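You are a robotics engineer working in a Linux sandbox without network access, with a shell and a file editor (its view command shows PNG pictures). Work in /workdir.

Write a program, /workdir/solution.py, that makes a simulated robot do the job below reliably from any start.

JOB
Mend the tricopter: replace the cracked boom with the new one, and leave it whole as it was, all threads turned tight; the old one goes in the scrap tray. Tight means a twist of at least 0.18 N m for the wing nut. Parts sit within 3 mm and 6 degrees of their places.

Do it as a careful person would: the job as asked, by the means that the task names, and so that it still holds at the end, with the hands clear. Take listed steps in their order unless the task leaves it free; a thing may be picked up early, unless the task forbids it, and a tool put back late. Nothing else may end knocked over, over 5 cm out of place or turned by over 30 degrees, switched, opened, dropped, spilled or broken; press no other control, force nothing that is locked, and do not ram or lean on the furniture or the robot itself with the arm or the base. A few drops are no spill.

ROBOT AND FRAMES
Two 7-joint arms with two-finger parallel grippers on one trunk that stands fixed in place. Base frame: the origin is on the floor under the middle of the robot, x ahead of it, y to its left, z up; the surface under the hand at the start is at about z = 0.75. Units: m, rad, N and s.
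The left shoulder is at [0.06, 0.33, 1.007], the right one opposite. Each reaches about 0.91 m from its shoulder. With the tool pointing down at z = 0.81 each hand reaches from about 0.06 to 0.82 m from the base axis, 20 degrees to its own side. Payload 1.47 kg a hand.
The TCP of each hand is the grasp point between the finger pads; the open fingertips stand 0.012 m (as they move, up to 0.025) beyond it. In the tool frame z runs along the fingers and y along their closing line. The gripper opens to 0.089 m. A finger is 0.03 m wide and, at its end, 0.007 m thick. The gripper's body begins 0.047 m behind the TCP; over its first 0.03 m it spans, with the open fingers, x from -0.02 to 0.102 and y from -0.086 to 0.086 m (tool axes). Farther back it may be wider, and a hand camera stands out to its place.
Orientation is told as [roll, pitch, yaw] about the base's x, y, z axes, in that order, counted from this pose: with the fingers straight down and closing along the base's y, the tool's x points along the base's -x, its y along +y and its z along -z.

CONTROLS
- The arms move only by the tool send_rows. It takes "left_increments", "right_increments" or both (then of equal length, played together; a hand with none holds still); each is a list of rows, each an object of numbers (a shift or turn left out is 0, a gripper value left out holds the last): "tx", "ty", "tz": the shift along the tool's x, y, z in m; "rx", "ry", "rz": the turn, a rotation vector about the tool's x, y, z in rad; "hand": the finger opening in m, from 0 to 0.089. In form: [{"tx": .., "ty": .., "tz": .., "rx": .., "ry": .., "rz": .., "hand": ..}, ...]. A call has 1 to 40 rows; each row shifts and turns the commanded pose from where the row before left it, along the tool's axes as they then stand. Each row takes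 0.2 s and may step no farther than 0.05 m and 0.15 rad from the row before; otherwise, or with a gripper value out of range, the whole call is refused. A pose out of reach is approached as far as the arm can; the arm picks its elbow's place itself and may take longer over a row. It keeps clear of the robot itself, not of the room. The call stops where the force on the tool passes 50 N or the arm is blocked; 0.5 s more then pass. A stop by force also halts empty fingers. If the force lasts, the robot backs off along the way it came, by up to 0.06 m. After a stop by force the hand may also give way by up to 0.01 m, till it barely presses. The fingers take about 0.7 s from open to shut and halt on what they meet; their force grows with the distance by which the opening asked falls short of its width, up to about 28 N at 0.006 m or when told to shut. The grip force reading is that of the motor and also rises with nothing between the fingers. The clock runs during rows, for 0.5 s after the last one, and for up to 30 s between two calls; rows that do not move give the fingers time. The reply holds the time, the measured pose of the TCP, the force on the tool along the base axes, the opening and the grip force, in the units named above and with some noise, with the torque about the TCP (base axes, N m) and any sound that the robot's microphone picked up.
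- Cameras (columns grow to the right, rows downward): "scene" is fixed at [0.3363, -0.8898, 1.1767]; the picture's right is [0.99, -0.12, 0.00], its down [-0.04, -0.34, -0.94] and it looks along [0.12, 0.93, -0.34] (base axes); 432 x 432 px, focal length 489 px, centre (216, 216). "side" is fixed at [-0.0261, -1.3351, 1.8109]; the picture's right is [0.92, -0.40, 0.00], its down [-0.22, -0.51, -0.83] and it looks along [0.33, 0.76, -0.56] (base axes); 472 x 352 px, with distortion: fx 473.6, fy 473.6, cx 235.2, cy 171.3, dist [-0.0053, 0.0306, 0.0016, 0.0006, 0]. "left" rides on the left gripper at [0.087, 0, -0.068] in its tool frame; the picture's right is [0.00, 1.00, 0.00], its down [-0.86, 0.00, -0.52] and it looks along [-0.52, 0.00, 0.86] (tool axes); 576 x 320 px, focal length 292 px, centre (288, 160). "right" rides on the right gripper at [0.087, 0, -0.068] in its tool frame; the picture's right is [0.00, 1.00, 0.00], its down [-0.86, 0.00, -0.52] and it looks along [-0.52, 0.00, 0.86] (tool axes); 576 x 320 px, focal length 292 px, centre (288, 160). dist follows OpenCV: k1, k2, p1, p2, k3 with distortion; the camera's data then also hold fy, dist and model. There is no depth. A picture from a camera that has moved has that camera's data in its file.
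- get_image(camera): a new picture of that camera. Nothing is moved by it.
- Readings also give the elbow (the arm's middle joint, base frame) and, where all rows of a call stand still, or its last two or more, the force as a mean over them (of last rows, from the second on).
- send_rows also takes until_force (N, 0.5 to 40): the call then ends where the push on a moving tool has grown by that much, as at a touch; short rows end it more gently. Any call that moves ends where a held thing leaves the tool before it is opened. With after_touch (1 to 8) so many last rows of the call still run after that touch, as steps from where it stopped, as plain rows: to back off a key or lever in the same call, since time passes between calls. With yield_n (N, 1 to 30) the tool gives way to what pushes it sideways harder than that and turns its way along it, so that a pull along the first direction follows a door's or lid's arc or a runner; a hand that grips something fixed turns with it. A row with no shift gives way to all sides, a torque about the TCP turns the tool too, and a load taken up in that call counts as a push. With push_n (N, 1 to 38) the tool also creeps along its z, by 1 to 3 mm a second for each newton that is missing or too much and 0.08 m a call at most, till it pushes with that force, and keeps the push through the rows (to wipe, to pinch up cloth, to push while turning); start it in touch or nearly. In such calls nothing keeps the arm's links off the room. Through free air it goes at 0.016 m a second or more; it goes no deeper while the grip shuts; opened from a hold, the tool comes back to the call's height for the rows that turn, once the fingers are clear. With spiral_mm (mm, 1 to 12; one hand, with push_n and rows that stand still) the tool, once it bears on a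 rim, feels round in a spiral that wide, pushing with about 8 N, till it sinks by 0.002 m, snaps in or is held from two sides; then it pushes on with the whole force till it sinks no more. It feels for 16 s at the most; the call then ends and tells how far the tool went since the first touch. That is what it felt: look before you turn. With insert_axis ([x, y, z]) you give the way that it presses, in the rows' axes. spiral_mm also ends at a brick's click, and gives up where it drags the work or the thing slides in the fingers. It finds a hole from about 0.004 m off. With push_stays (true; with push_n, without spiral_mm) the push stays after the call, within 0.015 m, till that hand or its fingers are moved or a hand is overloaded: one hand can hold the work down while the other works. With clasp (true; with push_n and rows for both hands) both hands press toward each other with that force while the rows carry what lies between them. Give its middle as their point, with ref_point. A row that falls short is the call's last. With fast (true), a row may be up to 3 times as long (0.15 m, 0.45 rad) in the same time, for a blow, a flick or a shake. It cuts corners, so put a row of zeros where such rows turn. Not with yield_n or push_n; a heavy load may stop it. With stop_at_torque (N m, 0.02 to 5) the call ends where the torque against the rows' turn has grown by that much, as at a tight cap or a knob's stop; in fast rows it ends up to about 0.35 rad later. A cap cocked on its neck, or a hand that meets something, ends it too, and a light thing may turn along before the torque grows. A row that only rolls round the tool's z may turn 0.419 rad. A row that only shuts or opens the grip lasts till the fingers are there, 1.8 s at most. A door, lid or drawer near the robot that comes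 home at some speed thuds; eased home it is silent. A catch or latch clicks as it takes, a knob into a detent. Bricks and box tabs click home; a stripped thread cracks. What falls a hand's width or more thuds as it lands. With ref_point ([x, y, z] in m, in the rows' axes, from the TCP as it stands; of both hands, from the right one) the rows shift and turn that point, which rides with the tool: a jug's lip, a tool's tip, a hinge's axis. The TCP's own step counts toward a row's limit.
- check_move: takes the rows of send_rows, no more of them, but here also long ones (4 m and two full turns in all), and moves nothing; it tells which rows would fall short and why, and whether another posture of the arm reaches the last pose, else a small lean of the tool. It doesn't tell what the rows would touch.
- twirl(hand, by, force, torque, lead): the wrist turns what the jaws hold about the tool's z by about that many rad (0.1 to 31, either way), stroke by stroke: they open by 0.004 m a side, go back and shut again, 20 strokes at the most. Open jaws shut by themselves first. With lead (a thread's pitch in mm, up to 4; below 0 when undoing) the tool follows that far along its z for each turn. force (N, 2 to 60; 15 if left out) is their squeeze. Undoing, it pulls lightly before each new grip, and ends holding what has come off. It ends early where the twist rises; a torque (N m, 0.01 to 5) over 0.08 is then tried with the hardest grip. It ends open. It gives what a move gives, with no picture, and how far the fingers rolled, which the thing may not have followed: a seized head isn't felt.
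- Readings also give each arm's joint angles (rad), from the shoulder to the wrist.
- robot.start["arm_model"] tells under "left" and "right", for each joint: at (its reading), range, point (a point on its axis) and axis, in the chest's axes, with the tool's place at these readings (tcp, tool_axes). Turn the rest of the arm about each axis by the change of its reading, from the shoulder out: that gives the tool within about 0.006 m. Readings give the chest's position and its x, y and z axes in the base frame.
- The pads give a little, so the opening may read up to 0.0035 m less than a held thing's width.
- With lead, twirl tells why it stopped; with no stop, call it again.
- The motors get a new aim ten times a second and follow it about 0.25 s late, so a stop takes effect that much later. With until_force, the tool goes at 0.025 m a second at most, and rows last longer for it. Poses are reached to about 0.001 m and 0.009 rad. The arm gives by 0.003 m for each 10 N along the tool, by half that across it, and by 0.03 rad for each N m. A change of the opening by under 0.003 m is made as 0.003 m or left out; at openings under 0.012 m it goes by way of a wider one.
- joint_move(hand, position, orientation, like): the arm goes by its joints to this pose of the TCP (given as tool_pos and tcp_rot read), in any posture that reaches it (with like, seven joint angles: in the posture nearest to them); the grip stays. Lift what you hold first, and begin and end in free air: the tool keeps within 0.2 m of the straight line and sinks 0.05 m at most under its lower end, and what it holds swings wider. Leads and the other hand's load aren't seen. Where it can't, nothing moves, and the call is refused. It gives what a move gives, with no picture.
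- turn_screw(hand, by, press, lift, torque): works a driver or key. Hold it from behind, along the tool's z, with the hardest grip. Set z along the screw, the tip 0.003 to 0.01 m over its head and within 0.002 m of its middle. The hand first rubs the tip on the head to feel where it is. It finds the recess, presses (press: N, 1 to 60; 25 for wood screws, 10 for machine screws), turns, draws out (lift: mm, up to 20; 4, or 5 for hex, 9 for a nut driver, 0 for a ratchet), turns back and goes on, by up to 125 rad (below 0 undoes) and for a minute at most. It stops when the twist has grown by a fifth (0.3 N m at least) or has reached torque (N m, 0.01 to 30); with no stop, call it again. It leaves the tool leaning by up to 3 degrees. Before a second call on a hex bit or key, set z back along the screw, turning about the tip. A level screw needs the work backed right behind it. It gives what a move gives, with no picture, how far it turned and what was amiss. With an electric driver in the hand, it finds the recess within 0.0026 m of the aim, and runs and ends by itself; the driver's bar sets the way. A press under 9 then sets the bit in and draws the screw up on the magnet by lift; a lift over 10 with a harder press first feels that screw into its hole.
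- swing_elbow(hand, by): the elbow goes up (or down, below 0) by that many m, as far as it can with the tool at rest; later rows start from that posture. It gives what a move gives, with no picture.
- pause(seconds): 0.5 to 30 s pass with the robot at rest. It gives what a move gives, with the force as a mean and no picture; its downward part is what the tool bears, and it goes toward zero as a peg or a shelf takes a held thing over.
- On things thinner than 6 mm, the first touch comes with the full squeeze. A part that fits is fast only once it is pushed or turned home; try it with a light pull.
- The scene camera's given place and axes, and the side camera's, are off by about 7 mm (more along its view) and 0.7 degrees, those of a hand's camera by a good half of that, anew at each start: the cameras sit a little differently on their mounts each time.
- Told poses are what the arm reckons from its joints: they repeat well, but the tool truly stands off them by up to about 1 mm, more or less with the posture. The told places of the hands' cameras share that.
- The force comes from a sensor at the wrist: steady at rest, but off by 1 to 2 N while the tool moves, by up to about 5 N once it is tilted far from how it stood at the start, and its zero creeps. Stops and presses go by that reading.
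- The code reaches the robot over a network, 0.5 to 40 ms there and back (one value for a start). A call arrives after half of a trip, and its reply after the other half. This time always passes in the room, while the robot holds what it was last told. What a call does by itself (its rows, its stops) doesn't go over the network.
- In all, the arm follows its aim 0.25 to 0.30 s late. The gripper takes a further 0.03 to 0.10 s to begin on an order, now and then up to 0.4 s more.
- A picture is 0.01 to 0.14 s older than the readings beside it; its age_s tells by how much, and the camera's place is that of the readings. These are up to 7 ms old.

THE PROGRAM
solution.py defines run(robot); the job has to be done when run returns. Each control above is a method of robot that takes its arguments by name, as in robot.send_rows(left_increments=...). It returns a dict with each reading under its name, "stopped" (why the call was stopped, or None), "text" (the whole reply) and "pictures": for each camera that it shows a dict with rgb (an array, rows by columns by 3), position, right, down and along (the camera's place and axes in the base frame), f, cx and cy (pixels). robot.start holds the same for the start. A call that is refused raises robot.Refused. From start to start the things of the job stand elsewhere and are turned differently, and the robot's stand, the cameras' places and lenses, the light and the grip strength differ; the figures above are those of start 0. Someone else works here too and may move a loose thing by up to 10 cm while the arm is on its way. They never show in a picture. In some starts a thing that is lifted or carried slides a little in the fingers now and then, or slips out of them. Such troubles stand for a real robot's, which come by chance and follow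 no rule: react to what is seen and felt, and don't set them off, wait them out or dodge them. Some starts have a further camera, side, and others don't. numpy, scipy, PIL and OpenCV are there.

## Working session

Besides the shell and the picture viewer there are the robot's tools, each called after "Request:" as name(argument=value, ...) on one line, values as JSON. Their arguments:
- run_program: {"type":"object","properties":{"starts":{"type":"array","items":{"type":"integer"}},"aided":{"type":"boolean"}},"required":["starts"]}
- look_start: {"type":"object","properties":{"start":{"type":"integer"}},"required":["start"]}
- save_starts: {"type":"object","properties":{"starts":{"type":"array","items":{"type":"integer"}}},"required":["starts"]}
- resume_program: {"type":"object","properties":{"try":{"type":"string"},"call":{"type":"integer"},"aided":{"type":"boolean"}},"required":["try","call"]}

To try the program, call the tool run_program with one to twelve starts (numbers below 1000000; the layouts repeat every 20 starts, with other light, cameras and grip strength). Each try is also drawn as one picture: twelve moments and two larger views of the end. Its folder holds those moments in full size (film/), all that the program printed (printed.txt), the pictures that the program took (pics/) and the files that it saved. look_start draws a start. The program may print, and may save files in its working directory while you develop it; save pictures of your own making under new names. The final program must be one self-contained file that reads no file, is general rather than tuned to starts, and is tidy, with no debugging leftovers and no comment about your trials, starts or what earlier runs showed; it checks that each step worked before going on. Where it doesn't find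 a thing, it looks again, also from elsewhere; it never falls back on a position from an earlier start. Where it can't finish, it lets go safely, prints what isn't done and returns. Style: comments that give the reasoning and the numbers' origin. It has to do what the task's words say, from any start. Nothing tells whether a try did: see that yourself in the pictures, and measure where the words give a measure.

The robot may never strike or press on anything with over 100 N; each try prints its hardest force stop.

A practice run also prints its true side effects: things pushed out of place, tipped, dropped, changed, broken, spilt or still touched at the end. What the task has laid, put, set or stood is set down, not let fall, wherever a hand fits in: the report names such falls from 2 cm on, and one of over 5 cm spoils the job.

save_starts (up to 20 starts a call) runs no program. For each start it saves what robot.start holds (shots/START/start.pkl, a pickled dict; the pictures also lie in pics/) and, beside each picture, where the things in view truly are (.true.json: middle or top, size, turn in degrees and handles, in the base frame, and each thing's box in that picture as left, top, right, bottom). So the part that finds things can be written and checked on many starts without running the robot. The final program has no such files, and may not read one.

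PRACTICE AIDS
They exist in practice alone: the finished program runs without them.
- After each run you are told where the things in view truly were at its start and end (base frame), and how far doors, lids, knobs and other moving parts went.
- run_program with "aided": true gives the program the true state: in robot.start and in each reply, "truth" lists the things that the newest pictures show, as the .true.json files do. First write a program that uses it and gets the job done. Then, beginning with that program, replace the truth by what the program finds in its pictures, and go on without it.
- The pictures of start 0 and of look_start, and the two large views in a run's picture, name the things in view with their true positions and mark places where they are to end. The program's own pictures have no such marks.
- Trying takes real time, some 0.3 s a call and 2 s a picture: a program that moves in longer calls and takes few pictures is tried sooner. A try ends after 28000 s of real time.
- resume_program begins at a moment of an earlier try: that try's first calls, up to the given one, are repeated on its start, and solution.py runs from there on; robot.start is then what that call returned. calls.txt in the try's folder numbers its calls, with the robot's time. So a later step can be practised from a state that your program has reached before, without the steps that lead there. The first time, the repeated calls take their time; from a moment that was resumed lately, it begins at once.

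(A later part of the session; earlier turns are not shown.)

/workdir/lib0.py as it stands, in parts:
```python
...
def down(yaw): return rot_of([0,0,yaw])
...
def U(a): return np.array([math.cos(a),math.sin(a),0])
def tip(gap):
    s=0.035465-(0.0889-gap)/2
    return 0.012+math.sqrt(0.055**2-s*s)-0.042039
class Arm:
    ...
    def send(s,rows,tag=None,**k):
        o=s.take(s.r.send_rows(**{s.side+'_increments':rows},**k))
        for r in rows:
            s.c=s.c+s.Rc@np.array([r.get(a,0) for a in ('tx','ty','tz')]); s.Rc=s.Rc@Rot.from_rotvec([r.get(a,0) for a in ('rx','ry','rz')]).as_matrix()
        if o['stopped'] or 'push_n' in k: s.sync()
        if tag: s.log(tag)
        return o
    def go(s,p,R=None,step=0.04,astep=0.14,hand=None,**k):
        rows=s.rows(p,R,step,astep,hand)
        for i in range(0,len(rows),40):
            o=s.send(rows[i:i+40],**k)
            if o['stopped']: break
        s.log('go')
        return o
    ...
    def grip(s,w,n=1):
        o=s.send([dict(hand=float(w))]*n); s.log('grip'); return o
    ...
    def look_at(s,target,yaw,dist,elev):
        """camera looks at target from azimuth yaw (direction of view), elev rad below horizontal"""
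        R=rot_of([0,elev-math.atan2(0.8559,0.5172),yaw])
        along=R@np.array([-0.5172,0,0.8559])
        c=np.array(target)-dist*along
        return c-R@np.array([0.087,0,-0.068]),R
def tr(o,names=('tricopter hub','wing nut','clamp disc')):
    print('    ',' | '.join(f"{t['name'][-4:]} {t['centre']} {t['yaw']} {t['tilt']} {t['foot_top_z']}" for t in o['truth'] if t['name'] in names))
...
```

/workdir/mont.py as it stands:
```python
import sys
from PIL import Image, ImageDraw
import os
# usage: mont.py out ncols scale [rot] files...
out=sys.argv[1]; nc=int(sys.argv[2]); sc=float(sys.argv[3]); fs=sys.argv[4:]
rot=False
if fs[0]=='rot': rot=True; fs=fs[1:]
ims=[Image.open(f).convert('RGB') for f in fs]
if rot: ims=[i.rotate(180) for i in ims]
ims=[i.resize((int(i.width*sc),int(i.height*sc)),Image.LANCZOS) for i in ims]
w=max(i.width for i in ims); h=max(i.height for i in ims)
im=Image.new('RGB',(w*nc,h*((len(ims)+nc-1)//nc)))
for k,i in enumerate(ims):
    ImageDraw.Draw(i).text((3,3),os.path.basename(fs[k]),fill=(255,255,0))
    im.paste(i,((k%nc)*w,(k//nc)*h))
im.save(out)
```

Request:
resume_program(try="004_start0", call=151, aided=true)

```text
start 0: the program ran to its end; ended at 173 s after 23 calls; force stops 0; side effects: tri boom3 is still touched; tri nut is still touched; picture: runs/006_start0/film.png
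truly, at the start (base frame, m): tricopter hub middle [0.412, -0.032, 0.769], turned -110.0 degrees; boom middle [0.51, -0.319, 0.774], turned 38.0 degrees; boom middle [0.515, -0.068, 0.774], turned -20.0 degrees; boom middle [0.425, 0.036, 0.774], turned 100.0 degrees; clamp disc middle [0.44, -0.042, 0.774], turned -110.0 degrees; wing nut middle [0.44, -0.042, 0.791], turned -110.0 degrees; cracked boom middle [0.379, -0.093, 0.774], turned -140.0 degrees; tri scrap top [0.623, 0.141, 0.754], turned 94.0 degrees; scrap tray middle [0.623, 0.141, 0.765], turned 94.0 degrees; leaflet middle [0.85, 0.128, 0.883], turned -81.0 degrees
truly, at the end (base frame, m): tricopter hub middle [0.412, -0.032, 0.769], turned -109.0 degrees; boom middle [0.51, -0.319, 0.774], turned 38.0 degrees; boom middle [0.515, -0.068, 0.774], turned -20.0 degrees; boom middle [0.426, 0.037, 0.774], turned 99.0 degrees; clamp disc middle [0.44, -0.042, 0.774], turned -109.0 degrees; wing nut middle [0.44, -0.042, 0.819], turned 70.0 degrees; cracked boom middle [0.38, -0.093, 0.774], turned -139.0 degrees; tri scrap top [0.623, 0.141, 0.754], turned 94.0 degrees; scrap tray middle [0.623, 0.141, 0.765], turned 94.0 degrees; leaflet middle [0.85, 0.128, 0.883], turned -81.0 degrees
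T=[-0.24  0.02  0.  ] gap=0.0041
      hub [0.412, -0.032, 0.77] -108.0 0 [0.75, 0.789] | disc [0.44, -0.042, 0.775] -109.0 1 [0.768, 0.781] |  nut [0.44, -0.041, 0.797] 70.0 0 [0.786, 0.807]
back r t=153.8 p=[ 0.44   -0.0422  0.8226] rpy=[-0.002  0.002 -1.922] F=[ 0.2 -1.7  0. ] T=[-0.12  0.06  0.01] gap=0.0041
grip r t=154.9 p=[ 0.4401 -0.0411  0.8229] rpy=[-0.002  0.002 -1.922] F=[ 0.11 -0.39 -0.37] T=[0.01 0.04 0.  ] gap=0.0448
return r t=157.0 p=[ 0.4402 -0.0414  0.8226] rpy=[ 0.002 -0.007  1.22 ] F=[-0.2 -0.3  0. ] T=[ 0.02 -0.01  0.01] gap=0.0448
go r t=157.8 p=[ 0.4402 -0.0414  0.8225] rpy=[ 0.002 -0.007  1.223] F=[ 0.13 -0.1   0.01] T=[0.01 0.03 0.01] gap=0.0448
grip r t=158.9 p=[ 0.4401 -0.0414  0.8225] rpy=[ 0.002 -0.007  1.223] F=[ 0.06 -0.12  0.09] T=[-0.03  0.03  0.  ] gap=0.0041
turn r t=161.1 p=[ 0.4396 -0.0421  0.8231] rpy=[-0.002  0.    -1.918] F=[ 1.   0.4 -0.1] T=[-0.16  0.05 -0.03] gap=0.0041
pull r t=162.5 p=[ 0.4394 -0.0418  0.824 ] rpy=[-0.002  0.    -1.92 ] F=[ 0.32 -1.75 -1.99] T=[-0.21  0.05 -0.01] gap=0.0041
      hub [0.412, -0.032, 0.77] -108.0 0 [0.75, 0.79] | disc [0.44, -0.042, 0.775] -108.0 2 [0.768, 0.782] |  nut [0.44, -0.041, 0.797] -110.0 0 [0.787, 0.808]
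back r t=163.2 p=[ 0.4397 -0.042   0.8237] rpy=[-0.002  0.004 -1.918] F=[ 0.3 -1.9  0. ] T=[-0.09  0.07  0.  ] gap=0.0041
grip r t=164.8 p=[ 0.4397 -0.0416  0.8241] rpy=[-0.002  0.004 -1.918] F=[ 0.23 -0.53 -0.64] T=[0.   0.04 0.01] gap=0.0448
return r t=166.9 p=[ 0.4394 -0.0422  0.8231] rpy=[ 0.    -0.007  1.218] F=[ 0.1 -0.1 -0.4] T=[0.01 0.03 0.  ] gap=0.0448
go r t=167.6 p=[ 0.4393 -0.0418  0.8235] rpy=[ 0.    -0.007  1.224] F=[ 0.04 -0.09 -0.08] T=[0.   0.02 0.01] gap=0.0448
grip r t=168.8 p=[ 0.4394 -0.0421  0.8234] rpy=[ 0.    -0.009  1.224] F=[ 0.13 -0.4   0.01] T=[0.04 0.   0.01] gap=0.0041
turn r t=170.9 p=[ 0.4399 -0.0415  0.8243] rpy=[ 0.     0.002 -1.92 ] F=[-0.3 -0.3  0.1] T=[ 0.04 -0.02  0.01] gap=0.0041
pull r t=172.2 p=[ 0.4397 -0.0418  0.8267] rpy=[ 0.     0.002 -1.918] F=[ 0.13 -0.08 -0.03] T=[ 0.04  0.02 -0.01] gap=0.0041
      hub [0.412, -0.032, 0.769] -109.0 0 [0.75, 0.788] | disc [0.44, -0.042, 0.774] -109.0 1 [0.768, 0.781] |  nut [0.44, -0.041, 0.8] 70.0 1 [0.789, 0.811]
go r t=173.0 p=[ 0.4397 -0.0426  0.846 ] rpy=[ 0.     0.002 -1.918] F=[ 0.1  0.  -0.2] T=[0.   0.01 0.  ] gap=0.0041
      hub [0.412, -0.032, 0.769] -109.0 0 [0.75, 0.788] | disc [0.44, -0.042, 0.774] -109.0 1 [0.768, 0.781] |  nut [0.44, -0.042, 0.819] 70.0 1 [0.808, 0.83]
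```

```bash
cd /workdir; tail -3 runs/006_start0/calls.txt; cat > e6.py <<'E'
ALL=('tricopter hub','wing nut','clamp disc','cracked boom','boom')
def run(robot):
    R=Arm(robot,'right'); L=Arm(robot,'left')
    def pic(c,*a):
        o=robot.get_image(camera=c); tr(o,*a); return o
    hub=np.array([0.44,-0.042,0.0])
    # nut to the table
    n=np.array([0.43,-0.2,0])
    R.go(n+[0,0,0.85]); pic('right')
    R.go(n+[0,0,0.795]); R.go(n+[0,0,0.78],until_force=2,step=0.003); pic('right')
    R.grip(0.02); pic('right')
    R.go(R.c+[0,0,0.03],hand=0.075); pic('right')
    yaw=math.radians(-140)
    R.go([0.43,-0.2,0.86],down(yaw));  pic('right')
    # disc
    R.go(hub+[0,0,0.86],down(yaw)); pic('right')
    R.go(hub+[0,0,0.82],down(yaw)); pic('right')
    R.go(hub+[0,0,0.771+tip(0.055)],down(yaw),until_force=4); pic('right')
    R.grip(0.045); pic('right')
    R.go(R.c+[0,0,0.03],step=0.01); pic('right')
    d=np.array([0.33,-0.22,0])
    R.go(R.c+[0,0,0.03]);R.go(d+[0,0,R.c[2]]); R.go(d+[0,0,0.785]); R.go(d+[0,0,0.77],until_force=2,step=0.003); pic('right')
    R.grip(0.075); R.go(R.c+[0,0,0.03]); pic('right'); R.go(R.c+[0,0,0.06],hand=0.03)
    c=math.radians(-139.3)
    g=hub+0.072*U(c)
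    R.go(g+[0,0,0.86],down(c)); pic('right',ALL)
    R.go(g+[0,0,0.81],down(c)); pic('right')
    R.go(g+[0,0,0.779],down(c),until_force=4); pic('right')
    R.grip(0.0); pic('right')
    R.go(g+[0,0,0.789],down(c),step=0.003); pic('right',ALL)
    R.go(g+[0,0,0.81],down(c)); pic('right',ALL); pic('scene')
    R.go(g+[0,0,0.83]+0.03*U(c+1.57),down(c)); pic('right',ALL)
    t=np.array([0.3,-0.1,0])
    R.go([0.40,-0.33,0.85],down(-1.57)); R.go([0.40,-0.33,0.79]);R.go([0.40,-0.33,0.77],until_force=3,step=0.003)
    R.grip(0.03); R.go(R.c+[0,0,0.09],hand=0.089); pic('right',ALL)
    for yaw,dist,el in ((c,0.13,1.3),(c,0.13,1.03),(c-1.57,0.15,0.7),(c+3.14-0.3,0.16,0.6)):
        p,Rm=R.look_at(hub+0.015*U(c)+[0,0,0.765],yaw,dist,el)
        R.go(R.c+[0,0,0.03]); R.go(p+[0,0,0.03],Rm);R.go(p,Rm); pic('right')
E
cat lib0.py e6.py > solution.py
```

```text
172 172.2 s get_image
173 173.0 s send_rows
174 173.0 s get_image
```

Request:
resume_program(try="006_start0", call=173, aided=true)

```text
start 0: the program ran to its end; ended at 229 s after 67 calls; force stops 0; side effects: tri boom3 is still touched; picture: runs/007_start0/film.png
truly, at the start (base frame, m): tricopter hub middle [0.412, -0.032, 0.769], turned -110.0 degrees; boom middle [0.51, -0.319, 0.774], turned 38.0 degrees; boom middle [0.515, -0.068, 0.774], turned -20.0 degrees; boom middle [0.425, 0.036, 0.774], turned 100.0 degrees; clamp disc middle [0.44, -0.042, 0.774], turned -110.0 degrees; wing nut middle [0.44, -0.042, 0.791], turned -110.0 degrees; cracked boom middle [0.379, -0.093, 0.774], turned -140.0 degrees; tri scrap top [0.623, 0.141, 0.754], turned 94.0 degrees; scrap tray middle [0.623, 0.141, 0.765], turned 94.0 degrees; leaflet middle [0.85, 0.128, 0.883], turned -81.0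 degrees
truly, at the end (base frame, m): tricopter hub middle [0.412, -0.032, 0.769], turned -109.0 degrees; boom middle [0.51, -0.319, 0.774], turned 38.0 degrees; boom middle [0.515, -0.068, 0.774], turned -19.0 degrees; boom middle [0.425, 0.037, 0.774], turned 100.0 degrees; clamp disc middle [0.329, -0.22, 0.756], turned -108.0 degrees; wing nut middle [0.43, -0.198, 0.761], turned 70.0 degrees; cracked boom middle [0.4, -0.337, 0.774], turned -90.0 degrees; tri scrap top [0.623, 0.141, 0.754], turned 94.0 degrees; scrap tray middle [0.623, 0.141, 0.765], turned 94.0 degrees; leaflet middle [0.85, 0.128, 0.883], turned -81.0 degrees
 rpy=[ 0.005  0.002 -1.571] F=[ 0.  -0.3  0.4] T=[ 0.03 -0.01  0.01] gap=0.0883
      hub [0.412, -0.032, 0.769] -109.0 0 [0.75, 0.788] | boom [0.51, -0.319, 0.774] 38.0 0 [0.749, 0.798] | boom [0.515, -0.068, 0.774] -19.0 0 [0.75, 0.798] | boom [0.426, 0.037, 0.774] 100.0 0 [0.75, 0.798] | disc [0.329, -0.22, 0.756] -108.0 0 [0.75, 0.762] |  nut [0.43, -0.198, 0.761] 70.0 0 [0.75, 0.771] | boom [0.4, -0.337, 0.774] -90.0 0 [0.749, 0.798]
go r t=213.1 p=[ 0.3996 -0.33    0.9001] rpy=[ 0.004  0.003 -1.571] F=[ 0.3 -0.3  0.2] T=[0.04 0.04 0.01] gap=0.0883
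go r t=215.1 p=[ 0.4045 -0.0705  0.8309] rpy=[ 0.003  0.272 -2.433] F=[-0.4 -0.4  0.3] T=[ 0.05 -0.03  0.02] gap=0.0883
go r t=215.8 p=[ 0.4054 -0.0715  0.8001] rpy=[ 0.002  0.272 -2.433] F=[-0.8 -0.3  0.2] T=[ 0.04 -0.12  0.  ] gap=0.0883
      hub [0.412, -0.032, 0.769] -109.0 0 [0.75, 0.788] | disc [0.329, -0.22, 0.756] -108.0 0 [0.75, 0.762] |  nut [0.43, -0.198, 0.761] 70.0 0 [0.75, 0.771]
go r t=216.6 p=[ 0.4047 -0.071   0.8304] rpy=[ 0.003  0.274 -2.433] F=[-0.6 -0.2  0. ] T=[ 0.02 -0.08 -0.01] gap=0.0883
go r t=217.5 p=[ 0.4134 -0.0646  0.8373] rpy=[ 0.004  0.005 -2.431] F=[ 0.2 -0.5  0. ] T=[0.07 0.03 0.01] gap=0.0883
go r t=218.2 p=[ 0.4131 -0.064   0.8073] rpy=[ 0.004  0.007 -2.431] F=[0.2 0.  0.1] T=[0.   0.04 0.  ] gap=0.0883
      hub [0.412, -0.032, 0.769] -109.0 0 [0.75, 0.788] | disc [0.329, -0.22, 0.756] -108.0 0 [0.75, 0.762] |  nut [0.43, -0.198, 0.761] 70.0 0 [0.75, 0.771]
go r t=219.8 p=[ 0.4134 -0.0644  0.8365] rpy=[ 0.004  0.004 -2.433] F=[ 0.  -0.2  0.1] T=[0.02 0.   0.01] gap=0.0883
go r t=222.8 p=[ 0.4354 -0.0592  0.8536] rpy=[ 0.    -0.323  2.276] F=[-0.2 -1.  -0.1] T=[ 0.16 -0.03 -0.03] gap=0.0883
go r t=224.4 p=[ 0.4348 -0.0594  0.8247] rpy=[ 0.    -0.321  2.278] F=[-0.1 -0.9 -0.2] T=[ 0.14  0.   -0.02] gap=0.0883
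      hub [0.412, -0.032, 0.769] -109.0 0 [0.75, 0.788] | disc [0.329, -0.22, 0.756] -108.0 0 [0.75, 0.762] |  nut [0.43, -0.198, 0.761] 70.0 0 [0.75, 0.771]
go r t=225.1 p=[ 0.4353 -0.0589  0.8546] rpy=[ 0.    -0.321  2.278] F=[-0.3 -0.5 -0.3] T=[ 0.08 -0.04 -0.02] gap=0.0883
go r t=228.7 p=[ 0.4062 -0.0616  0.8587] rpy=[ 0.    -0.426  0.408] F=[-0.6 -0.3  0. ] T=[ 0.05 -0.08  0.01] gap=0.0883
go r t=229.4 p=[ 0.4056 -0.0613  0.8292] rpy=[-0.004 -0.426  0.411] F=[-0.5  0.1  0.1] T=[-0.01 -0.06 -0.01] gap=0.0883
      hub [0.412, -0.032, 0.769] -109.0 0 [0.75, 0.788] | disc [0.329, -0.22, 0.756] -108.0 0 [0.75, 0.762] |  nut [0.43, -0.198, 0.761] 70.0 0 [0.75, 0.771]
```

```bash
cd /workdir; cut -c1-330 runs/007_start0/printed.txt | grep -v '^ ' ; ls runs/007_start0/pics/*.png | xargs -n1 basename | tr '\n' ' '
```

```text
go r t=174.3 p=[ 0.4295 -0.1993  0.8504] rpy=[ 0.     0.003 -1.92 ] F=[ 0.2 -0.3 -0.2] T=[0.03 0.03 0.  ] gap=0.0041
go r t=175.2 p=[ 0.4297 -0.1991  0.795 ] rpy=[ 0.     0.002 -1.918] F=[ 0.4 -0.2  0. ] T=[0.03 0.06 0.01] gap=0.0041
go r t=176.7 p=[ 0.4296 -0.1987  0.7876] rpy=[ 0.     0.002 -1.918] F=[-0.9 -0.5  3.3] T=[-0.06  0.09  0.01] gap=0.0041 STOP=stopped in row 5 (right hand): the force on the tool changed by as much as was asked; the commanded pose now lies on the row's line, as far along as the tool got
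grip r t=177.7 p=[ 0.4295 -0.1987  0.7876] rpy=[ 0.     0.002 -1.918] F=[ 0.11 -0.09  0.2 ] T=[-0.01  0.03  0.01] gap=0.02
go r t=178.4 p=[ 0.4294 -0.1993  0.8175] rpy=[-0.002  0.    -1.918] F=[ 0.1 -0.2 -0.4] T=[0.01 0.04 0.01] gap=0.0748
go r t=179.8 p=[ 0.43   -0.2007  0.86  ] rpy=[ 0.     0.003 -2.443] F=[ 0.  -0.2  0. ] T=[0.03 0.   0.02] gap=0.0748
go r t=181.9 p=[ 0.4398 -0.0427  0.86  ] rpy=[ 0.     0.003 -2.445] F=[-0.1 -0.2  0.1] T=[ 0.03 -0.03  0.01] gap=0.0748
go r t=183.6 p=[ 0.4407 -0.0423  0.8204] rpy=[ 0.     0.003 -2.443] F=[ 0.3 -0.1  0.2] T=[ 0.02  0.04 -0.01] gap=0.0748
go r t=185.2 p=[ 0.4397 -0.0423  0.7927] rpy=[ 0.     0.003 -2.443] F=[ 0.1 -0.3 -0.1] T=[0.04 0.01 0.01] gap=0.0748
grip r t=186.4 p=[ 0.4408 -0.0424  0.7931] rpy=[ 0.     0.003 -2.443] F=[-0.01  0.    0.47] T=[0.04 0.01 0.02] gap=0.056
go r t=187.7 p=[ 0.4408 -0.0429  0.8237] rpy=[ 0.     0.003 -2.445] F=[ 0.  -0.4 -0.1] T=[0.06 0.   0.02] gap=0.056
go r t=188.5 p=[ 0.4398 -0.0423  0.8529] rpy=[ 0.     0.002 -2.445] F=[-0.1 -0.2 -0.6] T=[ 0.02 -0.02  0.01] gap=0.056
go r t=190.2 p=[ 0.3295 -0.2197  0.8529] rpy=[ 0.     0.003 -2.443] F=[ 0.3 -0.3 -0.1] T=[0.05 0.05 0.01] gap=0.056
go r t=191.1 p=[ 0.3295 -0.2197  0.7852] rpy=[ 0.     0.003 -2.445] F=[-0.1 -0.4 -0.2] T=[ 0.07 -0.01  0.02] gap=0.056
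go r t=192.7 p=[ 0.3295 -0.2198  0.7751] rpy=[-0.002  0.    -2.445] F=[-0.1  0.   1. ] T=[0.01 0.   0.01] gap=0.056 STOP=stopped in row 5 (right hand): the force on the tool changed by as much as was asked; the commanded pose now lies on the row's line, as far along as the tool got
grip r t=193.6 p=[ 0.3294 -0.2198  0.7751] rpy=[-0.002  0.    -2.445] F=[ 0.04 -0.24  0.13] T=[0.   0.02 0.01] gap=0.0748
go r t=194.3 p=[ 0.3292 -0.2199  0.8047] rpy=[-0.002  0.002 -2.445] F=[-0.2 -0.3  0.1] T=[ 0.03 -0.02  0.01] gap=0.0748
go r t=195.8 p=[ 0.3297 -0.2197  0.8654] rpy=[-0.002  0.002 -2.445] F=[-0.1 -0.3 -0.1] T=[0.05 0.   0.  ] gap=0.03
go r t=197.9 p=[ 0.3857 -0.0899  0.8603] rpy=[-0.002 -0.002 -2.428] F=[ 0.2 -0.2  0.2] T=[0.03 0.02 0.01] gap=0.03
go r t=199.6 p=[ 0.3858 -0.0892  0.8097] rpy=[-0.002 -0.002 -2.428] F=[ 0.2 -0.1 -0.1] T=[0.   0.03 0.  ] gap=0.03
go r t=201.4 p=[ 0.3857 -0.089   0.7794] rpy=[-0.002 -0.002 -2.429] F=[-0.3 -0.3  0. ] T=[ 0.04 -0.04  0.01] gap=0.03
grip r t=202.6 p=[ 0.3857 -0.0889  0.7795] rpy=[-0.002 -0.002 -2.429] F=[-0.07 -0.23  0.34] T=[-0.03  0.04  0.01] gap=0.012
go r t=203.9 p=[ 0.3854 -0.0892  0.7894] rpy=[-0.002 -0.    -2.429] F=[ 0.  -0.2 -0.5] T=[ 0.04 -0.01  0.  ] gap=0.012
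go r t=204.7 p=[ 0.3852 -0.0896  0.8097] rpy=[-0.002 -0.002 -2.428] F=[-0.1 -0.3 -0.8] T=[ 0.05 -0.02  0.01] gap=0.012
go r t=205.4 p=[ 0.405  -0.1118  0.8302] rpy=[-0.002  0.    -2.431] F=[ 0.3 -0.1 -0.2] T=[0.01 0.03 0.02] gap=0.012
go r t=207.4 p=[ 0.4001 -0.3303  0.8498] rpy=[ 0.     0.005 -1.569] F=[ 0.   0.2 -0.5] T=[-0.01  0.01  0.02] gap=0.012
go r t=208.3 p=[ 0.4001 -0.3301  0.7903] rpy=[ 0.     0.004 -1.571] F=[ 0.  -0.2 -0.4] T=[0.05 0.   0.  ] gap=0.012
go r t=209.9 p=[ 0.4001 -0.3302  0.7798] rpy=[-0.002  0.004 -1.571] F=[0.1 0.1 0.5] T=[0.03 0.02 0.01] gap=0.012 STOP=stopped in row 6 (right hand): the force on the tool changed by as much as was asked; the commanded pose now lies on the row's line, as far along as the tool got
grip r t=211.0 p=[ 0.4001 -0.3302  0.7798] rpy=[-0.002  0.004 -1.571] F=[ 0.08 -0.13  0.16] T=[0.01 0.01 0.01] gap=0.03
go r t=212.2 p=[ 0.3988 -0.3296  0.8701] rpy=[ 0.005  0.002 -1.571] F=[ 0.  -0.3  0.4] T=[ 0.03 -0.01  0.01] gap=0.0883
go r t=213.1 p=[ 0.3996 -0.33    0.9001] rpy=[ 0.004  0.003 -1.571] F=[ 0.3 -0.3  0.2] T=[0.04 0.04 0.01] gap=0.0883
go r t=215.1 p=[ 0.4045 -0.0705  0.8309] rpy=[ 0.003  0.272 -2.433] F=[-0.4 -0.4  0.3] T=[ 0.05 -0.03  0.02] gap=0.0883
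go r t=215.8 p=[ 0.4054 -0.0715  0.8001] rpy=[ 0.002  0.272 -2.433] F=[-0.8 -0.3  0.2] T=[ 0.04 -0.12  0.  ] gap=0.0883
go r t=216.6 p=[ 0.4047 -0.071   0.8304] rpy=[ 0.003  0.274 -2.433] F=[-0.6 -0.2  0. ] T=[ 0.02 -0.08 -0.01] gap=0.0883
go r t=217.5 p=[ 0.4134 -0.0646  0.8373] rpy=[ 0.004  0.005 -2.431] F=[ 0.2 -0.5  0. ] T=[0.07 0.03 0.01] gap=0.0883
go r t=218.2 p=[ 0.4131 -0.064   0.8073] rpy=[ 0.004  0.007 -2.431] F=[0.2 0.  0.1] T=[0.   0.04 0.  ] gap=0.0883
go r t=219.8 p=[ 0.4134 -0.0644  0.8365] rpy=[ 0.004  0.004 -2.433] F=[ 0.  -0.2  0.1] T=[0.02 0.   0.01] gap=0.0883
go r t=222.8 p=[ 0.4354 -0.0592  0.8536] rpy=[ 0.    -0.323  2.276] F=[-0.2 -1.  -0.1] T=[ 0.16 -0.03 -0.03] gap=0.0883
go r t=224.4 p=[ 0.4348 -0.0594  0.8247] rpy=[ 0.    -0.321  2.278] F=[-0.1 -0.9 -0.2] T=[ 0.14  0.   -0.02] gap=0.0883
go r t=225.1 p=[ 0.4353 -0.0589  0.8546] rpy=[ 0.    -0.321  2.278] F=[-0.3 -0.5 -0.3] T=[ 0.08 -0.04 -0.02] gap=0.0883
go r t=228.7 p=[ 0.4062 -0.0616  0.8587] rpy=[ 0.    -0.426  0.408] F=[-0.6 -0.3  0. ] T=[ 0.05 -0.08  0.01] gap=0.0883
go r t=229.4 p=[ 0.4056 -0.0613  0.8292] rpy=[-0.004 -0.426  0.411] F=[-0.5  0.1  0.1] T=[-0.01 -0.06 -0.01] gap=0.0883
204_right.png 207_right.png 209_right.png 211_right.png 213_right.png 216_right.png 218_right.png 220_right.png 222_right.png 224_right.png 230_right.png 233_right.png 236_right.png 238_right.png 240_right.png 242_right.png 245_right.png 247_right.png 248_scene.png 250_right.png 256_right.png 261_right.png 265_right.png 269_right.png 274_right.png 
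```

```bash
cd /workdir; P=runs/007_start0/pics; python3 mont.py v/a.png 3 1.15 $(for i in 204 207 211 216 218 220 224 230 233 236 242 245 247 250 256; do echo $P/${i}_right.png; done); python3 mont.py v/b.png 2 1.7 $(for i in 261 265 269 274; do echo $P/${i}_right.png; done)
```

```text
(no output)
```

View /workdir/v/a.png

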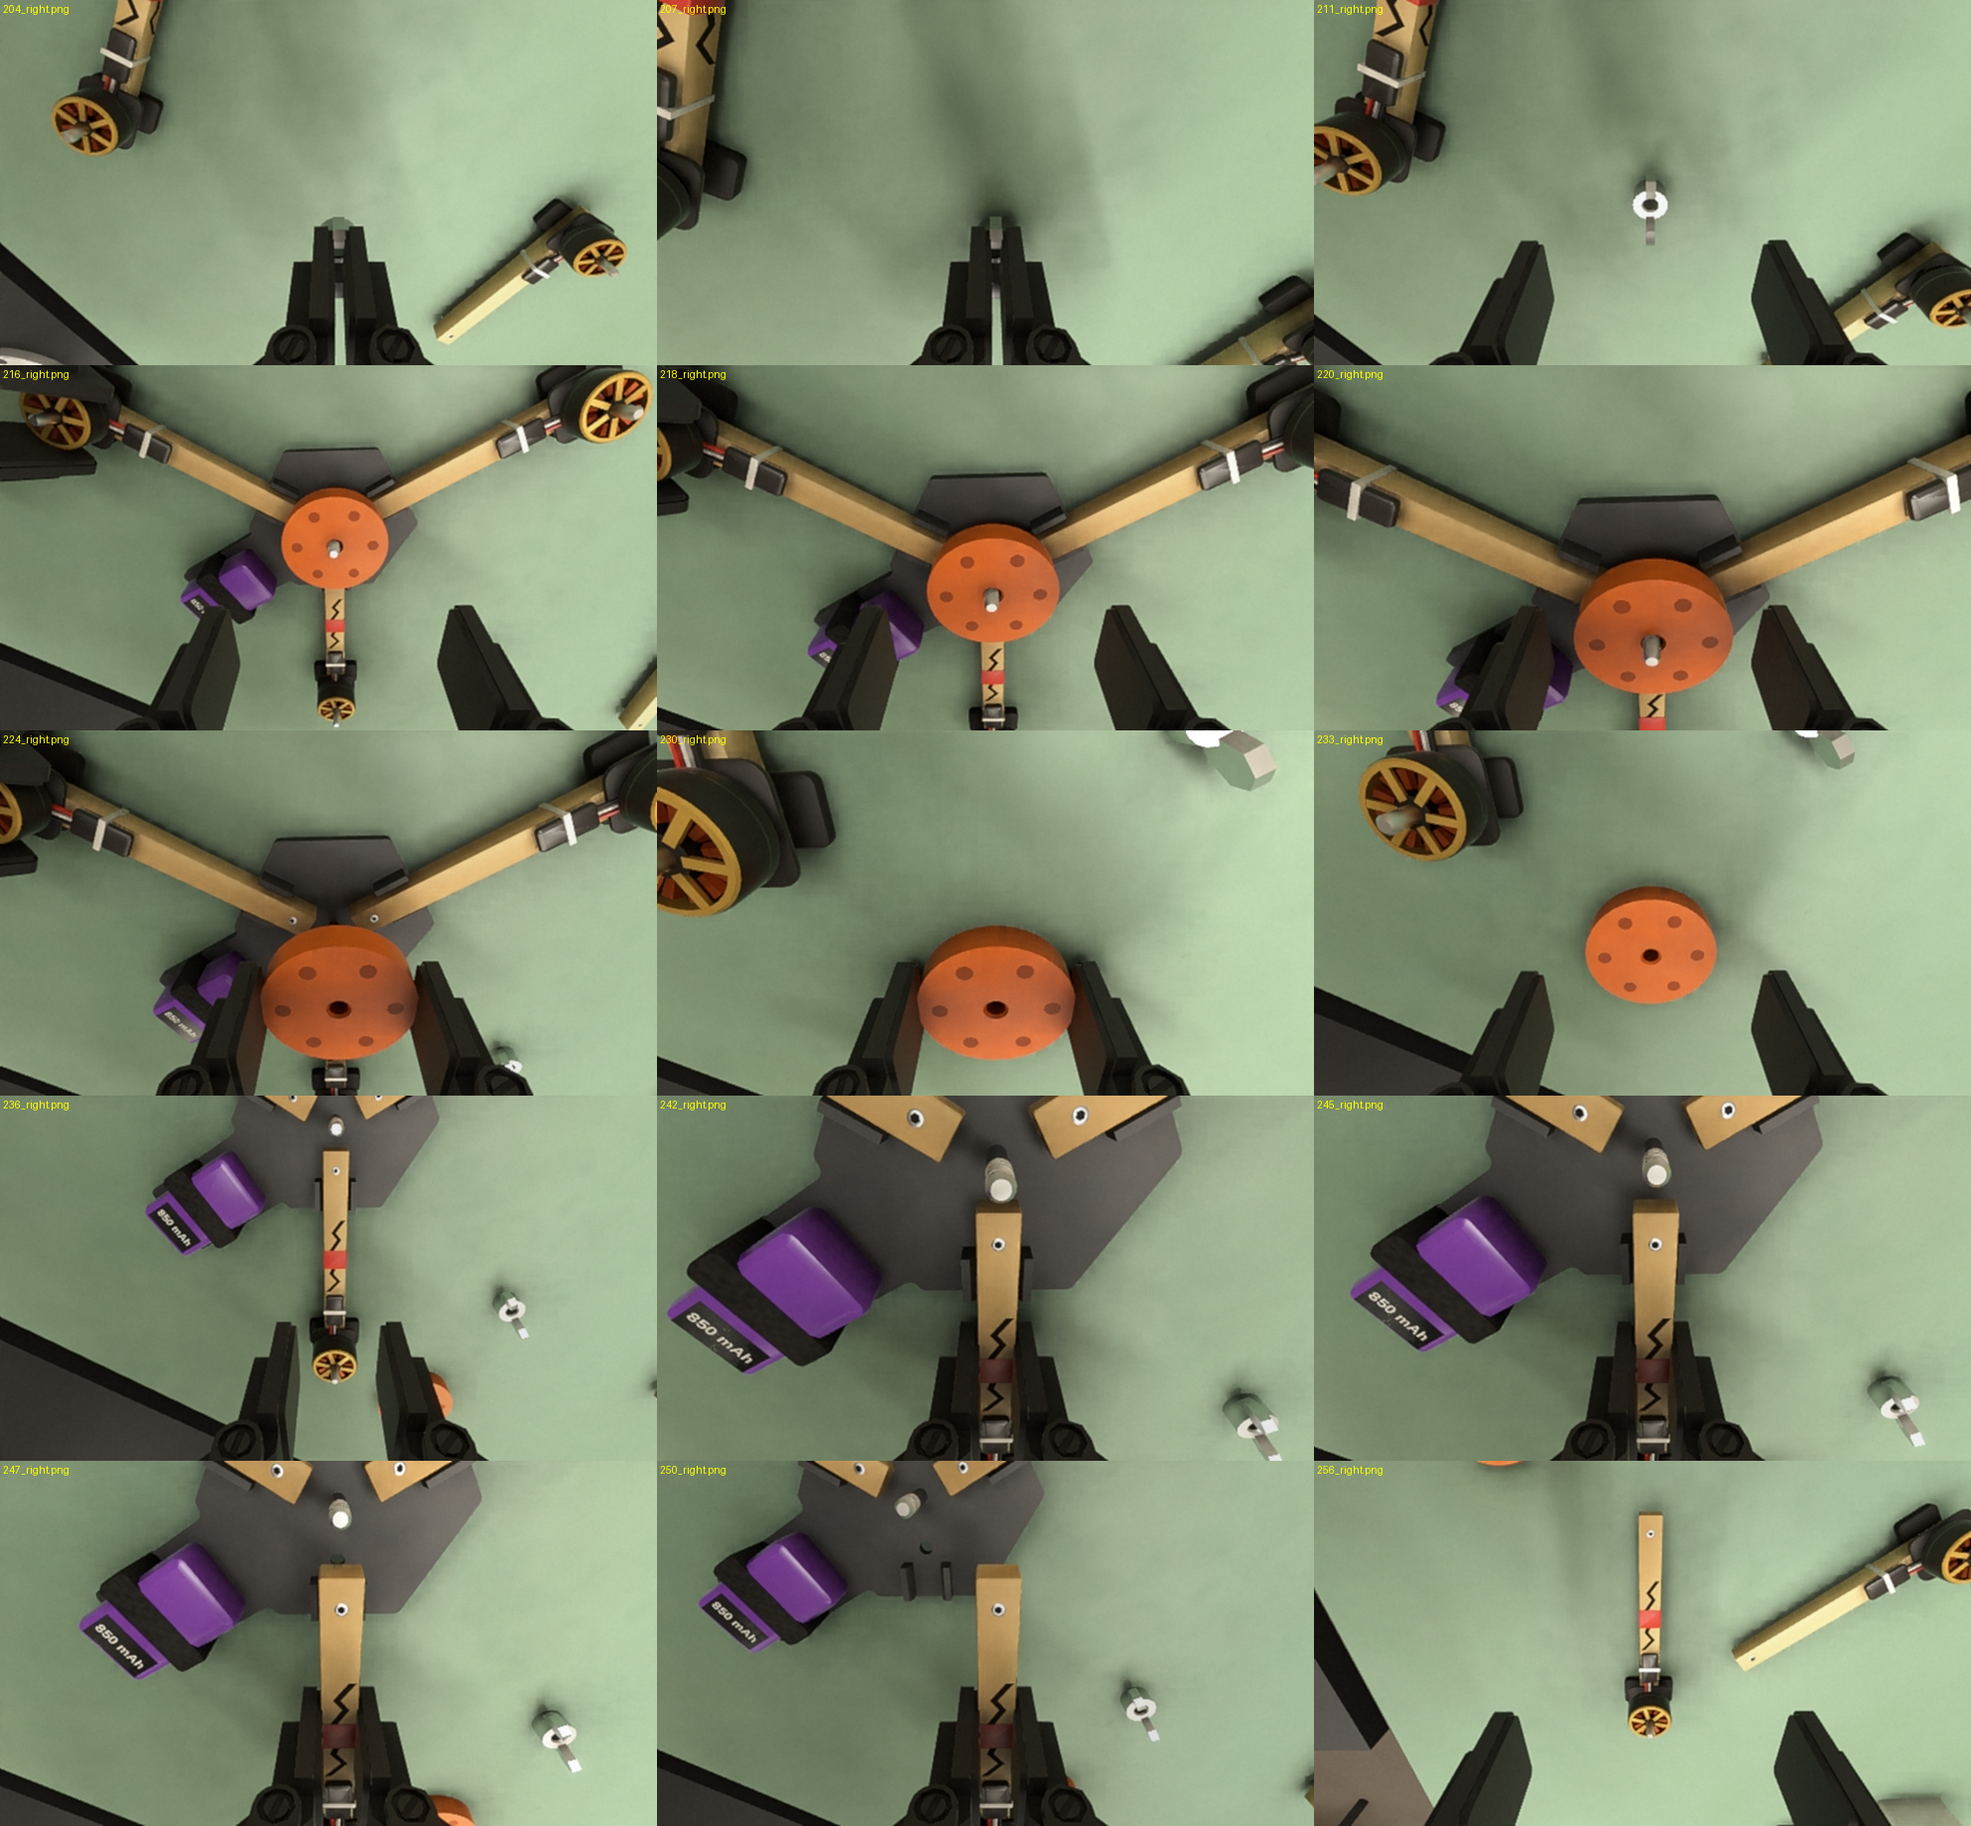

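View /workdir/v/b.png

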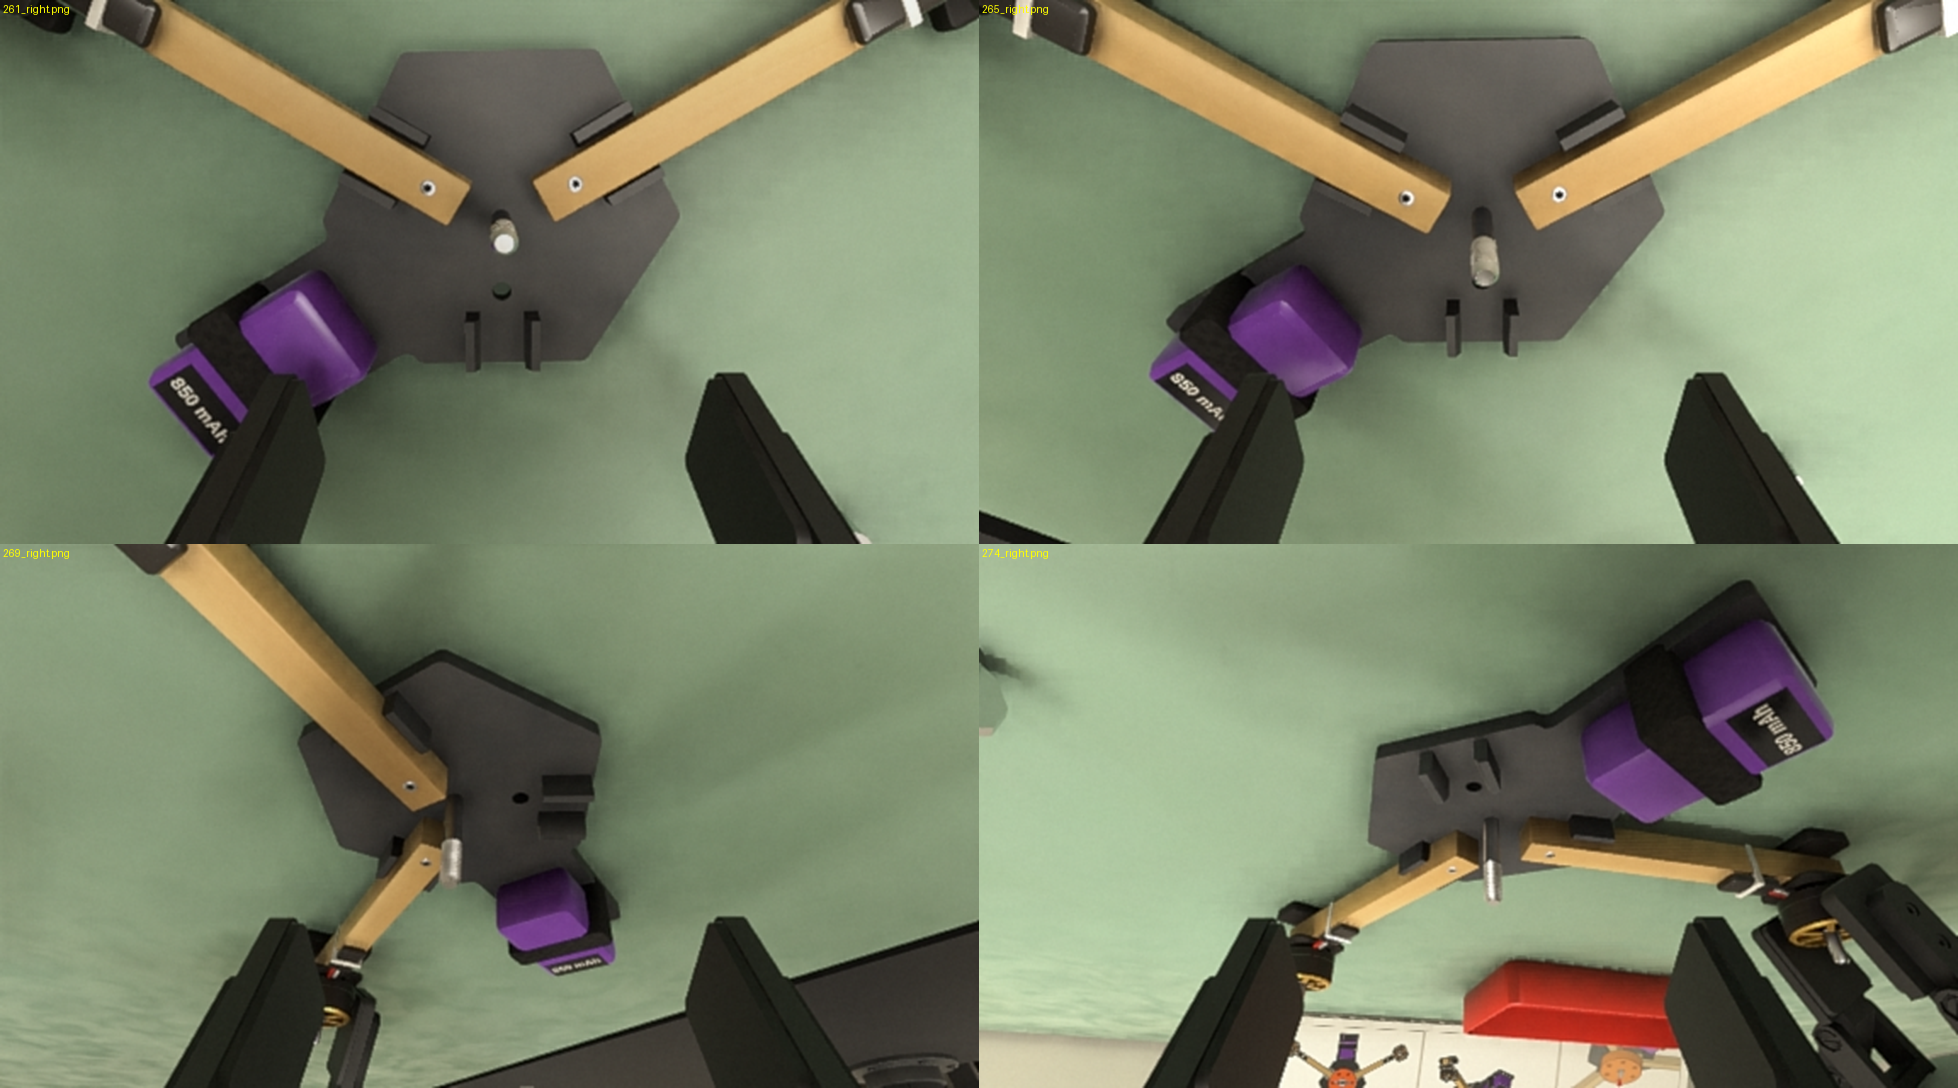

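```bash
cd /workdir; tail -2 runs/007_start0/calls.txt; cat > e7.py <<'E'
ALL=('tricopter hub','wing nut','clamp disc','boom')
def run(robot):
    R=Arm(robot,'right'); L=Arm(robot,'left')
    def pic(c,*a):
        o=robot.get_image(camera=c); tr(o,*a); return o
    hub=np.array([0.44,-0.042,0.0])
    R.go(R.c+[0,0,0.06])
    a=math.radians(38); g=np.array([0.51,-0.319,0])-0.0075*U(a)
    R.go(g+[0,0,0.86],down(a),hand=0.03); pic('right')
    R.go(g+[0,0,0.81]); pic('right'); R.go(g+[0,0,0.779],until_force=4); R.grip(0); pic('right')
    R.go(g+[0,0,0.82]); pic('right',('boom',))
    c=math.radians(-139.3); g=hub+0.072*U(c)
    R.go(R.c+[0,0,0.02]); R.go([0.5,-0.25,0.84],down(-0.8));R.go(g+[0,0,0.84],down(c)); pic('right',('boom',))
    R.go(g+[0,0,0.795]); pic('right',('boom',))
    R.go(g+[0,0,0.775],until_force=3,step=0.002); pic('right',('boom',))
    R.grip(0.03); R.go(g+[0,0,0.85],hand=0.075); pic('right',ALL)
    d=np.array([0.329,-0.22,0]); yaw=math.radians(-140)
    R.go(d+[0,0,0.85],down(yaw)); R.go(d+[0,0,0.8]); R.go(d+[0,0,0.775],until_force=4); R.grip(0.045); pic('right')
    R.go(d+[0,0,0.85]); R.go(hub+[0,0,0.85]);R.go(hub+[0,0,0.818]); pic('right')
    R.go(hub+[0,0,0.788],until_force=3,step=0.002); pic('right')
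    R.grip(0.075); R.go(hub+[0,0,0.85],hand=0.03); pic('right')
    n=np.array([0.43,-0.198,0]); yaw=math.radians(-110)
    R.go(n+[0,0,0.85],down(yaw)); R.go(n+[0,0,0.81]); pic('right'); R.go(n+[0,0,0.7875],until_force=4); R.grip(0); pic('right')
    R.go(n+[0,0,0.85]); R.go(hub+[0,0,0.85]); R.go(hub+[0,0,0.83]); pic('right')
    R.go(hub+[0,0,0.815],until_force=2,step=0.001); pic('right')
    z=R.c[2]
    for k in range(18):
        o=R.send([dict(rz=math.pi/16,tz=0.0005/16)]*16,'turn',stop_at_torque=0.1); 
        pic('right')
        if o['stopped']: break
        R.send([dict(tz=-0.002),{},{},{}],'pull')
        R.send([dict(tz=0.002)],'back')
        R.grip(0.045)
        R.send([dict(rz=-math.pi/8)]*8)
        R.grip(0)
    for k in range(14):
        R.send([dict(rz=0.04),{},{}],'rz')
        if abs(R.T[2])>0.3: break
    pic('right')
E
cat lib0.py e7.py > solution.py
```

```text
239 229.4 s send_rows
240 229.4 s get_image
```

Request:
resume_program(try="007_start0", call=239, aided=true)

```text
start 0: the program ran to its end; ended at 470 s after 188 calls; force stops 1, the hardest at 78 N; side effects: tri boom3 is still touched; picture: runs/008_start0/film.png
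truly, at the start (base frame, m): tricopter hub middle [0.412, -0.032, 0.769], turned -110.0 degrees; boom middle [0.51, -0.319, 0.774], turned 38.0 degrees; boom middle [0.515, -0.068, 0.774], turned -20.0 degrees; boom middle [0.425, 0.036, 0.774], turned 100.0 degrees; clamp disc middle [0.44, -0.042, 0.774], turned -110.0 degrees; wing nut middle [0.44, -0.042, 0.791], turned -110.0 degrees; cracked boom middle [0.379, -0.093, 0.774], turned -140.0 degrees; tri scrap top [0.623, 0.141, 0.754], turned 94.0 degrees; scrap tray middle [0.623, 0.141, 0.765], turned 94.0 degrees; leaflet middle [0.85, 0.128, 0.883], turned -81.0 degrees
truly, at the end (base frame, m): tricopter hub middle [0.412, -0.032, 0.769], turned -109.0 degrees; boom middle [0.436, -0.254, 0.777], turned -42.0 degrees; boom middle [0.514, -0.068, 0.774], turned -20.0 degrees; boom middle [0.426, 0.037, 0.774], turned 99.0 degrees; clamp disc middle [0.327, -0.223, 0.756], turned -106.0 degrees; wing nut middle [0.465, -0.185, 0.757], turned 128.0 degrees; cracked boom middle [0.376, -0.171, 0.762], turned -41.0 degrees; tri scrap top [0.623, 0.141, 0.754], turned 94.0 degrees; scrap tray middle [0.623, 0.141, 0.765], turned 94.0 degrees; receiver card middle [0.552, -0.585, 0.775], turned 180.0 degrees; receiver card middle [0.552, -0.623, 0.775], turned 180.0 degrees; leaflet middle [0.85, 0.128, 0.883], turned -81.0 degrees
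 -0.3] T=[0.04 0.06 0.  ] gap=0.0
      hub [0.412, -0.032, 0.769] -109.0 0 [0.75, 0.788] | disc [0.327, -0.223, 0.756] -106.0 0 [0.75, 0.762] |  nut [0.465, -0.185, 0.757] 128.0 119 [0.745, 0.769]
pull r t=448.9 p=[ 0.4284 -0.2156  0.8184] rpy=[-0.009  0.012 -0.559] F=[ 0.27 -0.13 -0.27] T=[0.   0.08 0.  ] gap=0.0
back r t=449.6 p=[ 0.428  -0.2156  0.8163] rpy=[-0.01  0.01 -0.56] F=[ 0.5 -0.4 -0.2] T=[0.06 0.08 0.01] gap=0.0
grip r t=450.8 p=[ 0.428  -0.2158  0.8163] rpy=[-0.01   0.012 -0.56 ] F=[ 0.21 -0.14 -0.2 ] T=[-0.01  0.03  0.  ] gap=0.0448
grip r t=454.0 p=[ 0.4289 -0.2152  0.8166] rpy=[ 0.011 -0.007  2.58 ] F=[ 0.25 -0.1  -0.2 ] T=[-0.01  0.04  0.01] gap=0.0
rz r t=455.1 p=[ 0.4289 -0.2152  0.8166] rpy=[ 0.011 -0.007  2.539] F=[ 0.12 -0.09 -0.23] T=[0.   0.01 0.01] gap=0.0
rz r t=456.3 p=[ 0.4289 -0.2152  0.8166] rpy=[ 0.01  -0.007  2.499] F=[ 0.32  0.08 -0.28] T=[-0.03  0.06  0.01] gap=0.0
rz r t=457.4 p=[ 0.429  -0.2152  0.8166] rpy=[ 0.011 -0.007  2.456] F=[ 0.26 -0.07 -0.32] T=[0.   0.03 0.02] gap=0.0
rz r t=458.6 p=[ 0.429  -0.2151  0.8166] rpy=[ 0.01  -0.007  2.421] F=[ 0.21 -0.21 -0.31] T=[-0.01  0.05  0.  ] gap=0.0
rz r t=459.7 p=[ 0.429  -0.2152  0.8166] rpy=[ 0.01  -0.007  2.38 ] F=[ 0.18 -0.07 -0.23] T=[-0.02  0.01  0.01] gap=0.0
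rz r t=460.8 p=[ 0.429  -0.2151  0.8166] rpy=[ 0.011 -0.007  2.337] F=[ 0.17 -0.08 -0.23] T=[0.03 0.06 0.01] gap=0.0
rz r t=461.9 p=[ 0.429  -0.2151  0.8166] rpy=[ 0.011 -0.007  2.297] F=[ 0.21 -0.04 -0.24] T=[-0.04  0.01  0.01] gap=0.0
rz r t=463.1 p=[ 0.429  -0.2151  0.8166] rpy=[ 0.01  -0.007  2.262] F=[ 0.28 -0.06 -0.22] T=[0.   0.   0.01] gap=0.0
rz r t=464.2 p=[ 0.429  -0.2151  0.8166] rpy=[ 0.011 -0.007  2.217] F=[ 0.19 -0.09 -0.22] T=[0.01 0.   0.02] gap=0.0
rz r t=465.4 p=[ 0.429  -0.2151  0.8166] rpy=[ 0.011 -0.007  2.178] F=[ 0.26 -0.1  -0.23] T=[-0.01  0.08  0.01] gap=0.0
rz r t=466.5 p=[ 0.429  -0.2151  0.8166] rpy=[ 0.011 -0.007  2.143] F=[ 0.15 -0.22 -0.13] T=[0.03 0.   0.01] gap=0.0
rz r t=467.6 p=[ 0.429  -0.2151  0.8166] rpy=[ 0.011 -0.007  2.103] F=[ 0.25 -0.01 -0.12] T=[0.01 0.04 0.02] gap=0.0
rz r t=468.7 p=[ 0.429  -0.2151  0.8166] rpy=[ 0.01  -0.007  2.057] F=[ 0.25 -0.09 -0.27] T=[-0.02  0.06  0.01] gap=0.0
rz r t=469.9 p=[ 0.429  -0.2151  0.8166] rpy=[ 0.01  -0.007  2.023] F=[ 0.21 -0.13 -0.23] T=[-0.01  0.06  0.01] gap=0.0
      hub [0.412, -0.032, 0.769] -109.0 0 [0.75, 0.788] | disc [0.327, -0.223, 0.756] -106.0 0 [0.75, 0.762] |  nut [0.465, -0.185, 0.757] 128.0 119 [0.745, 0.769]
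```

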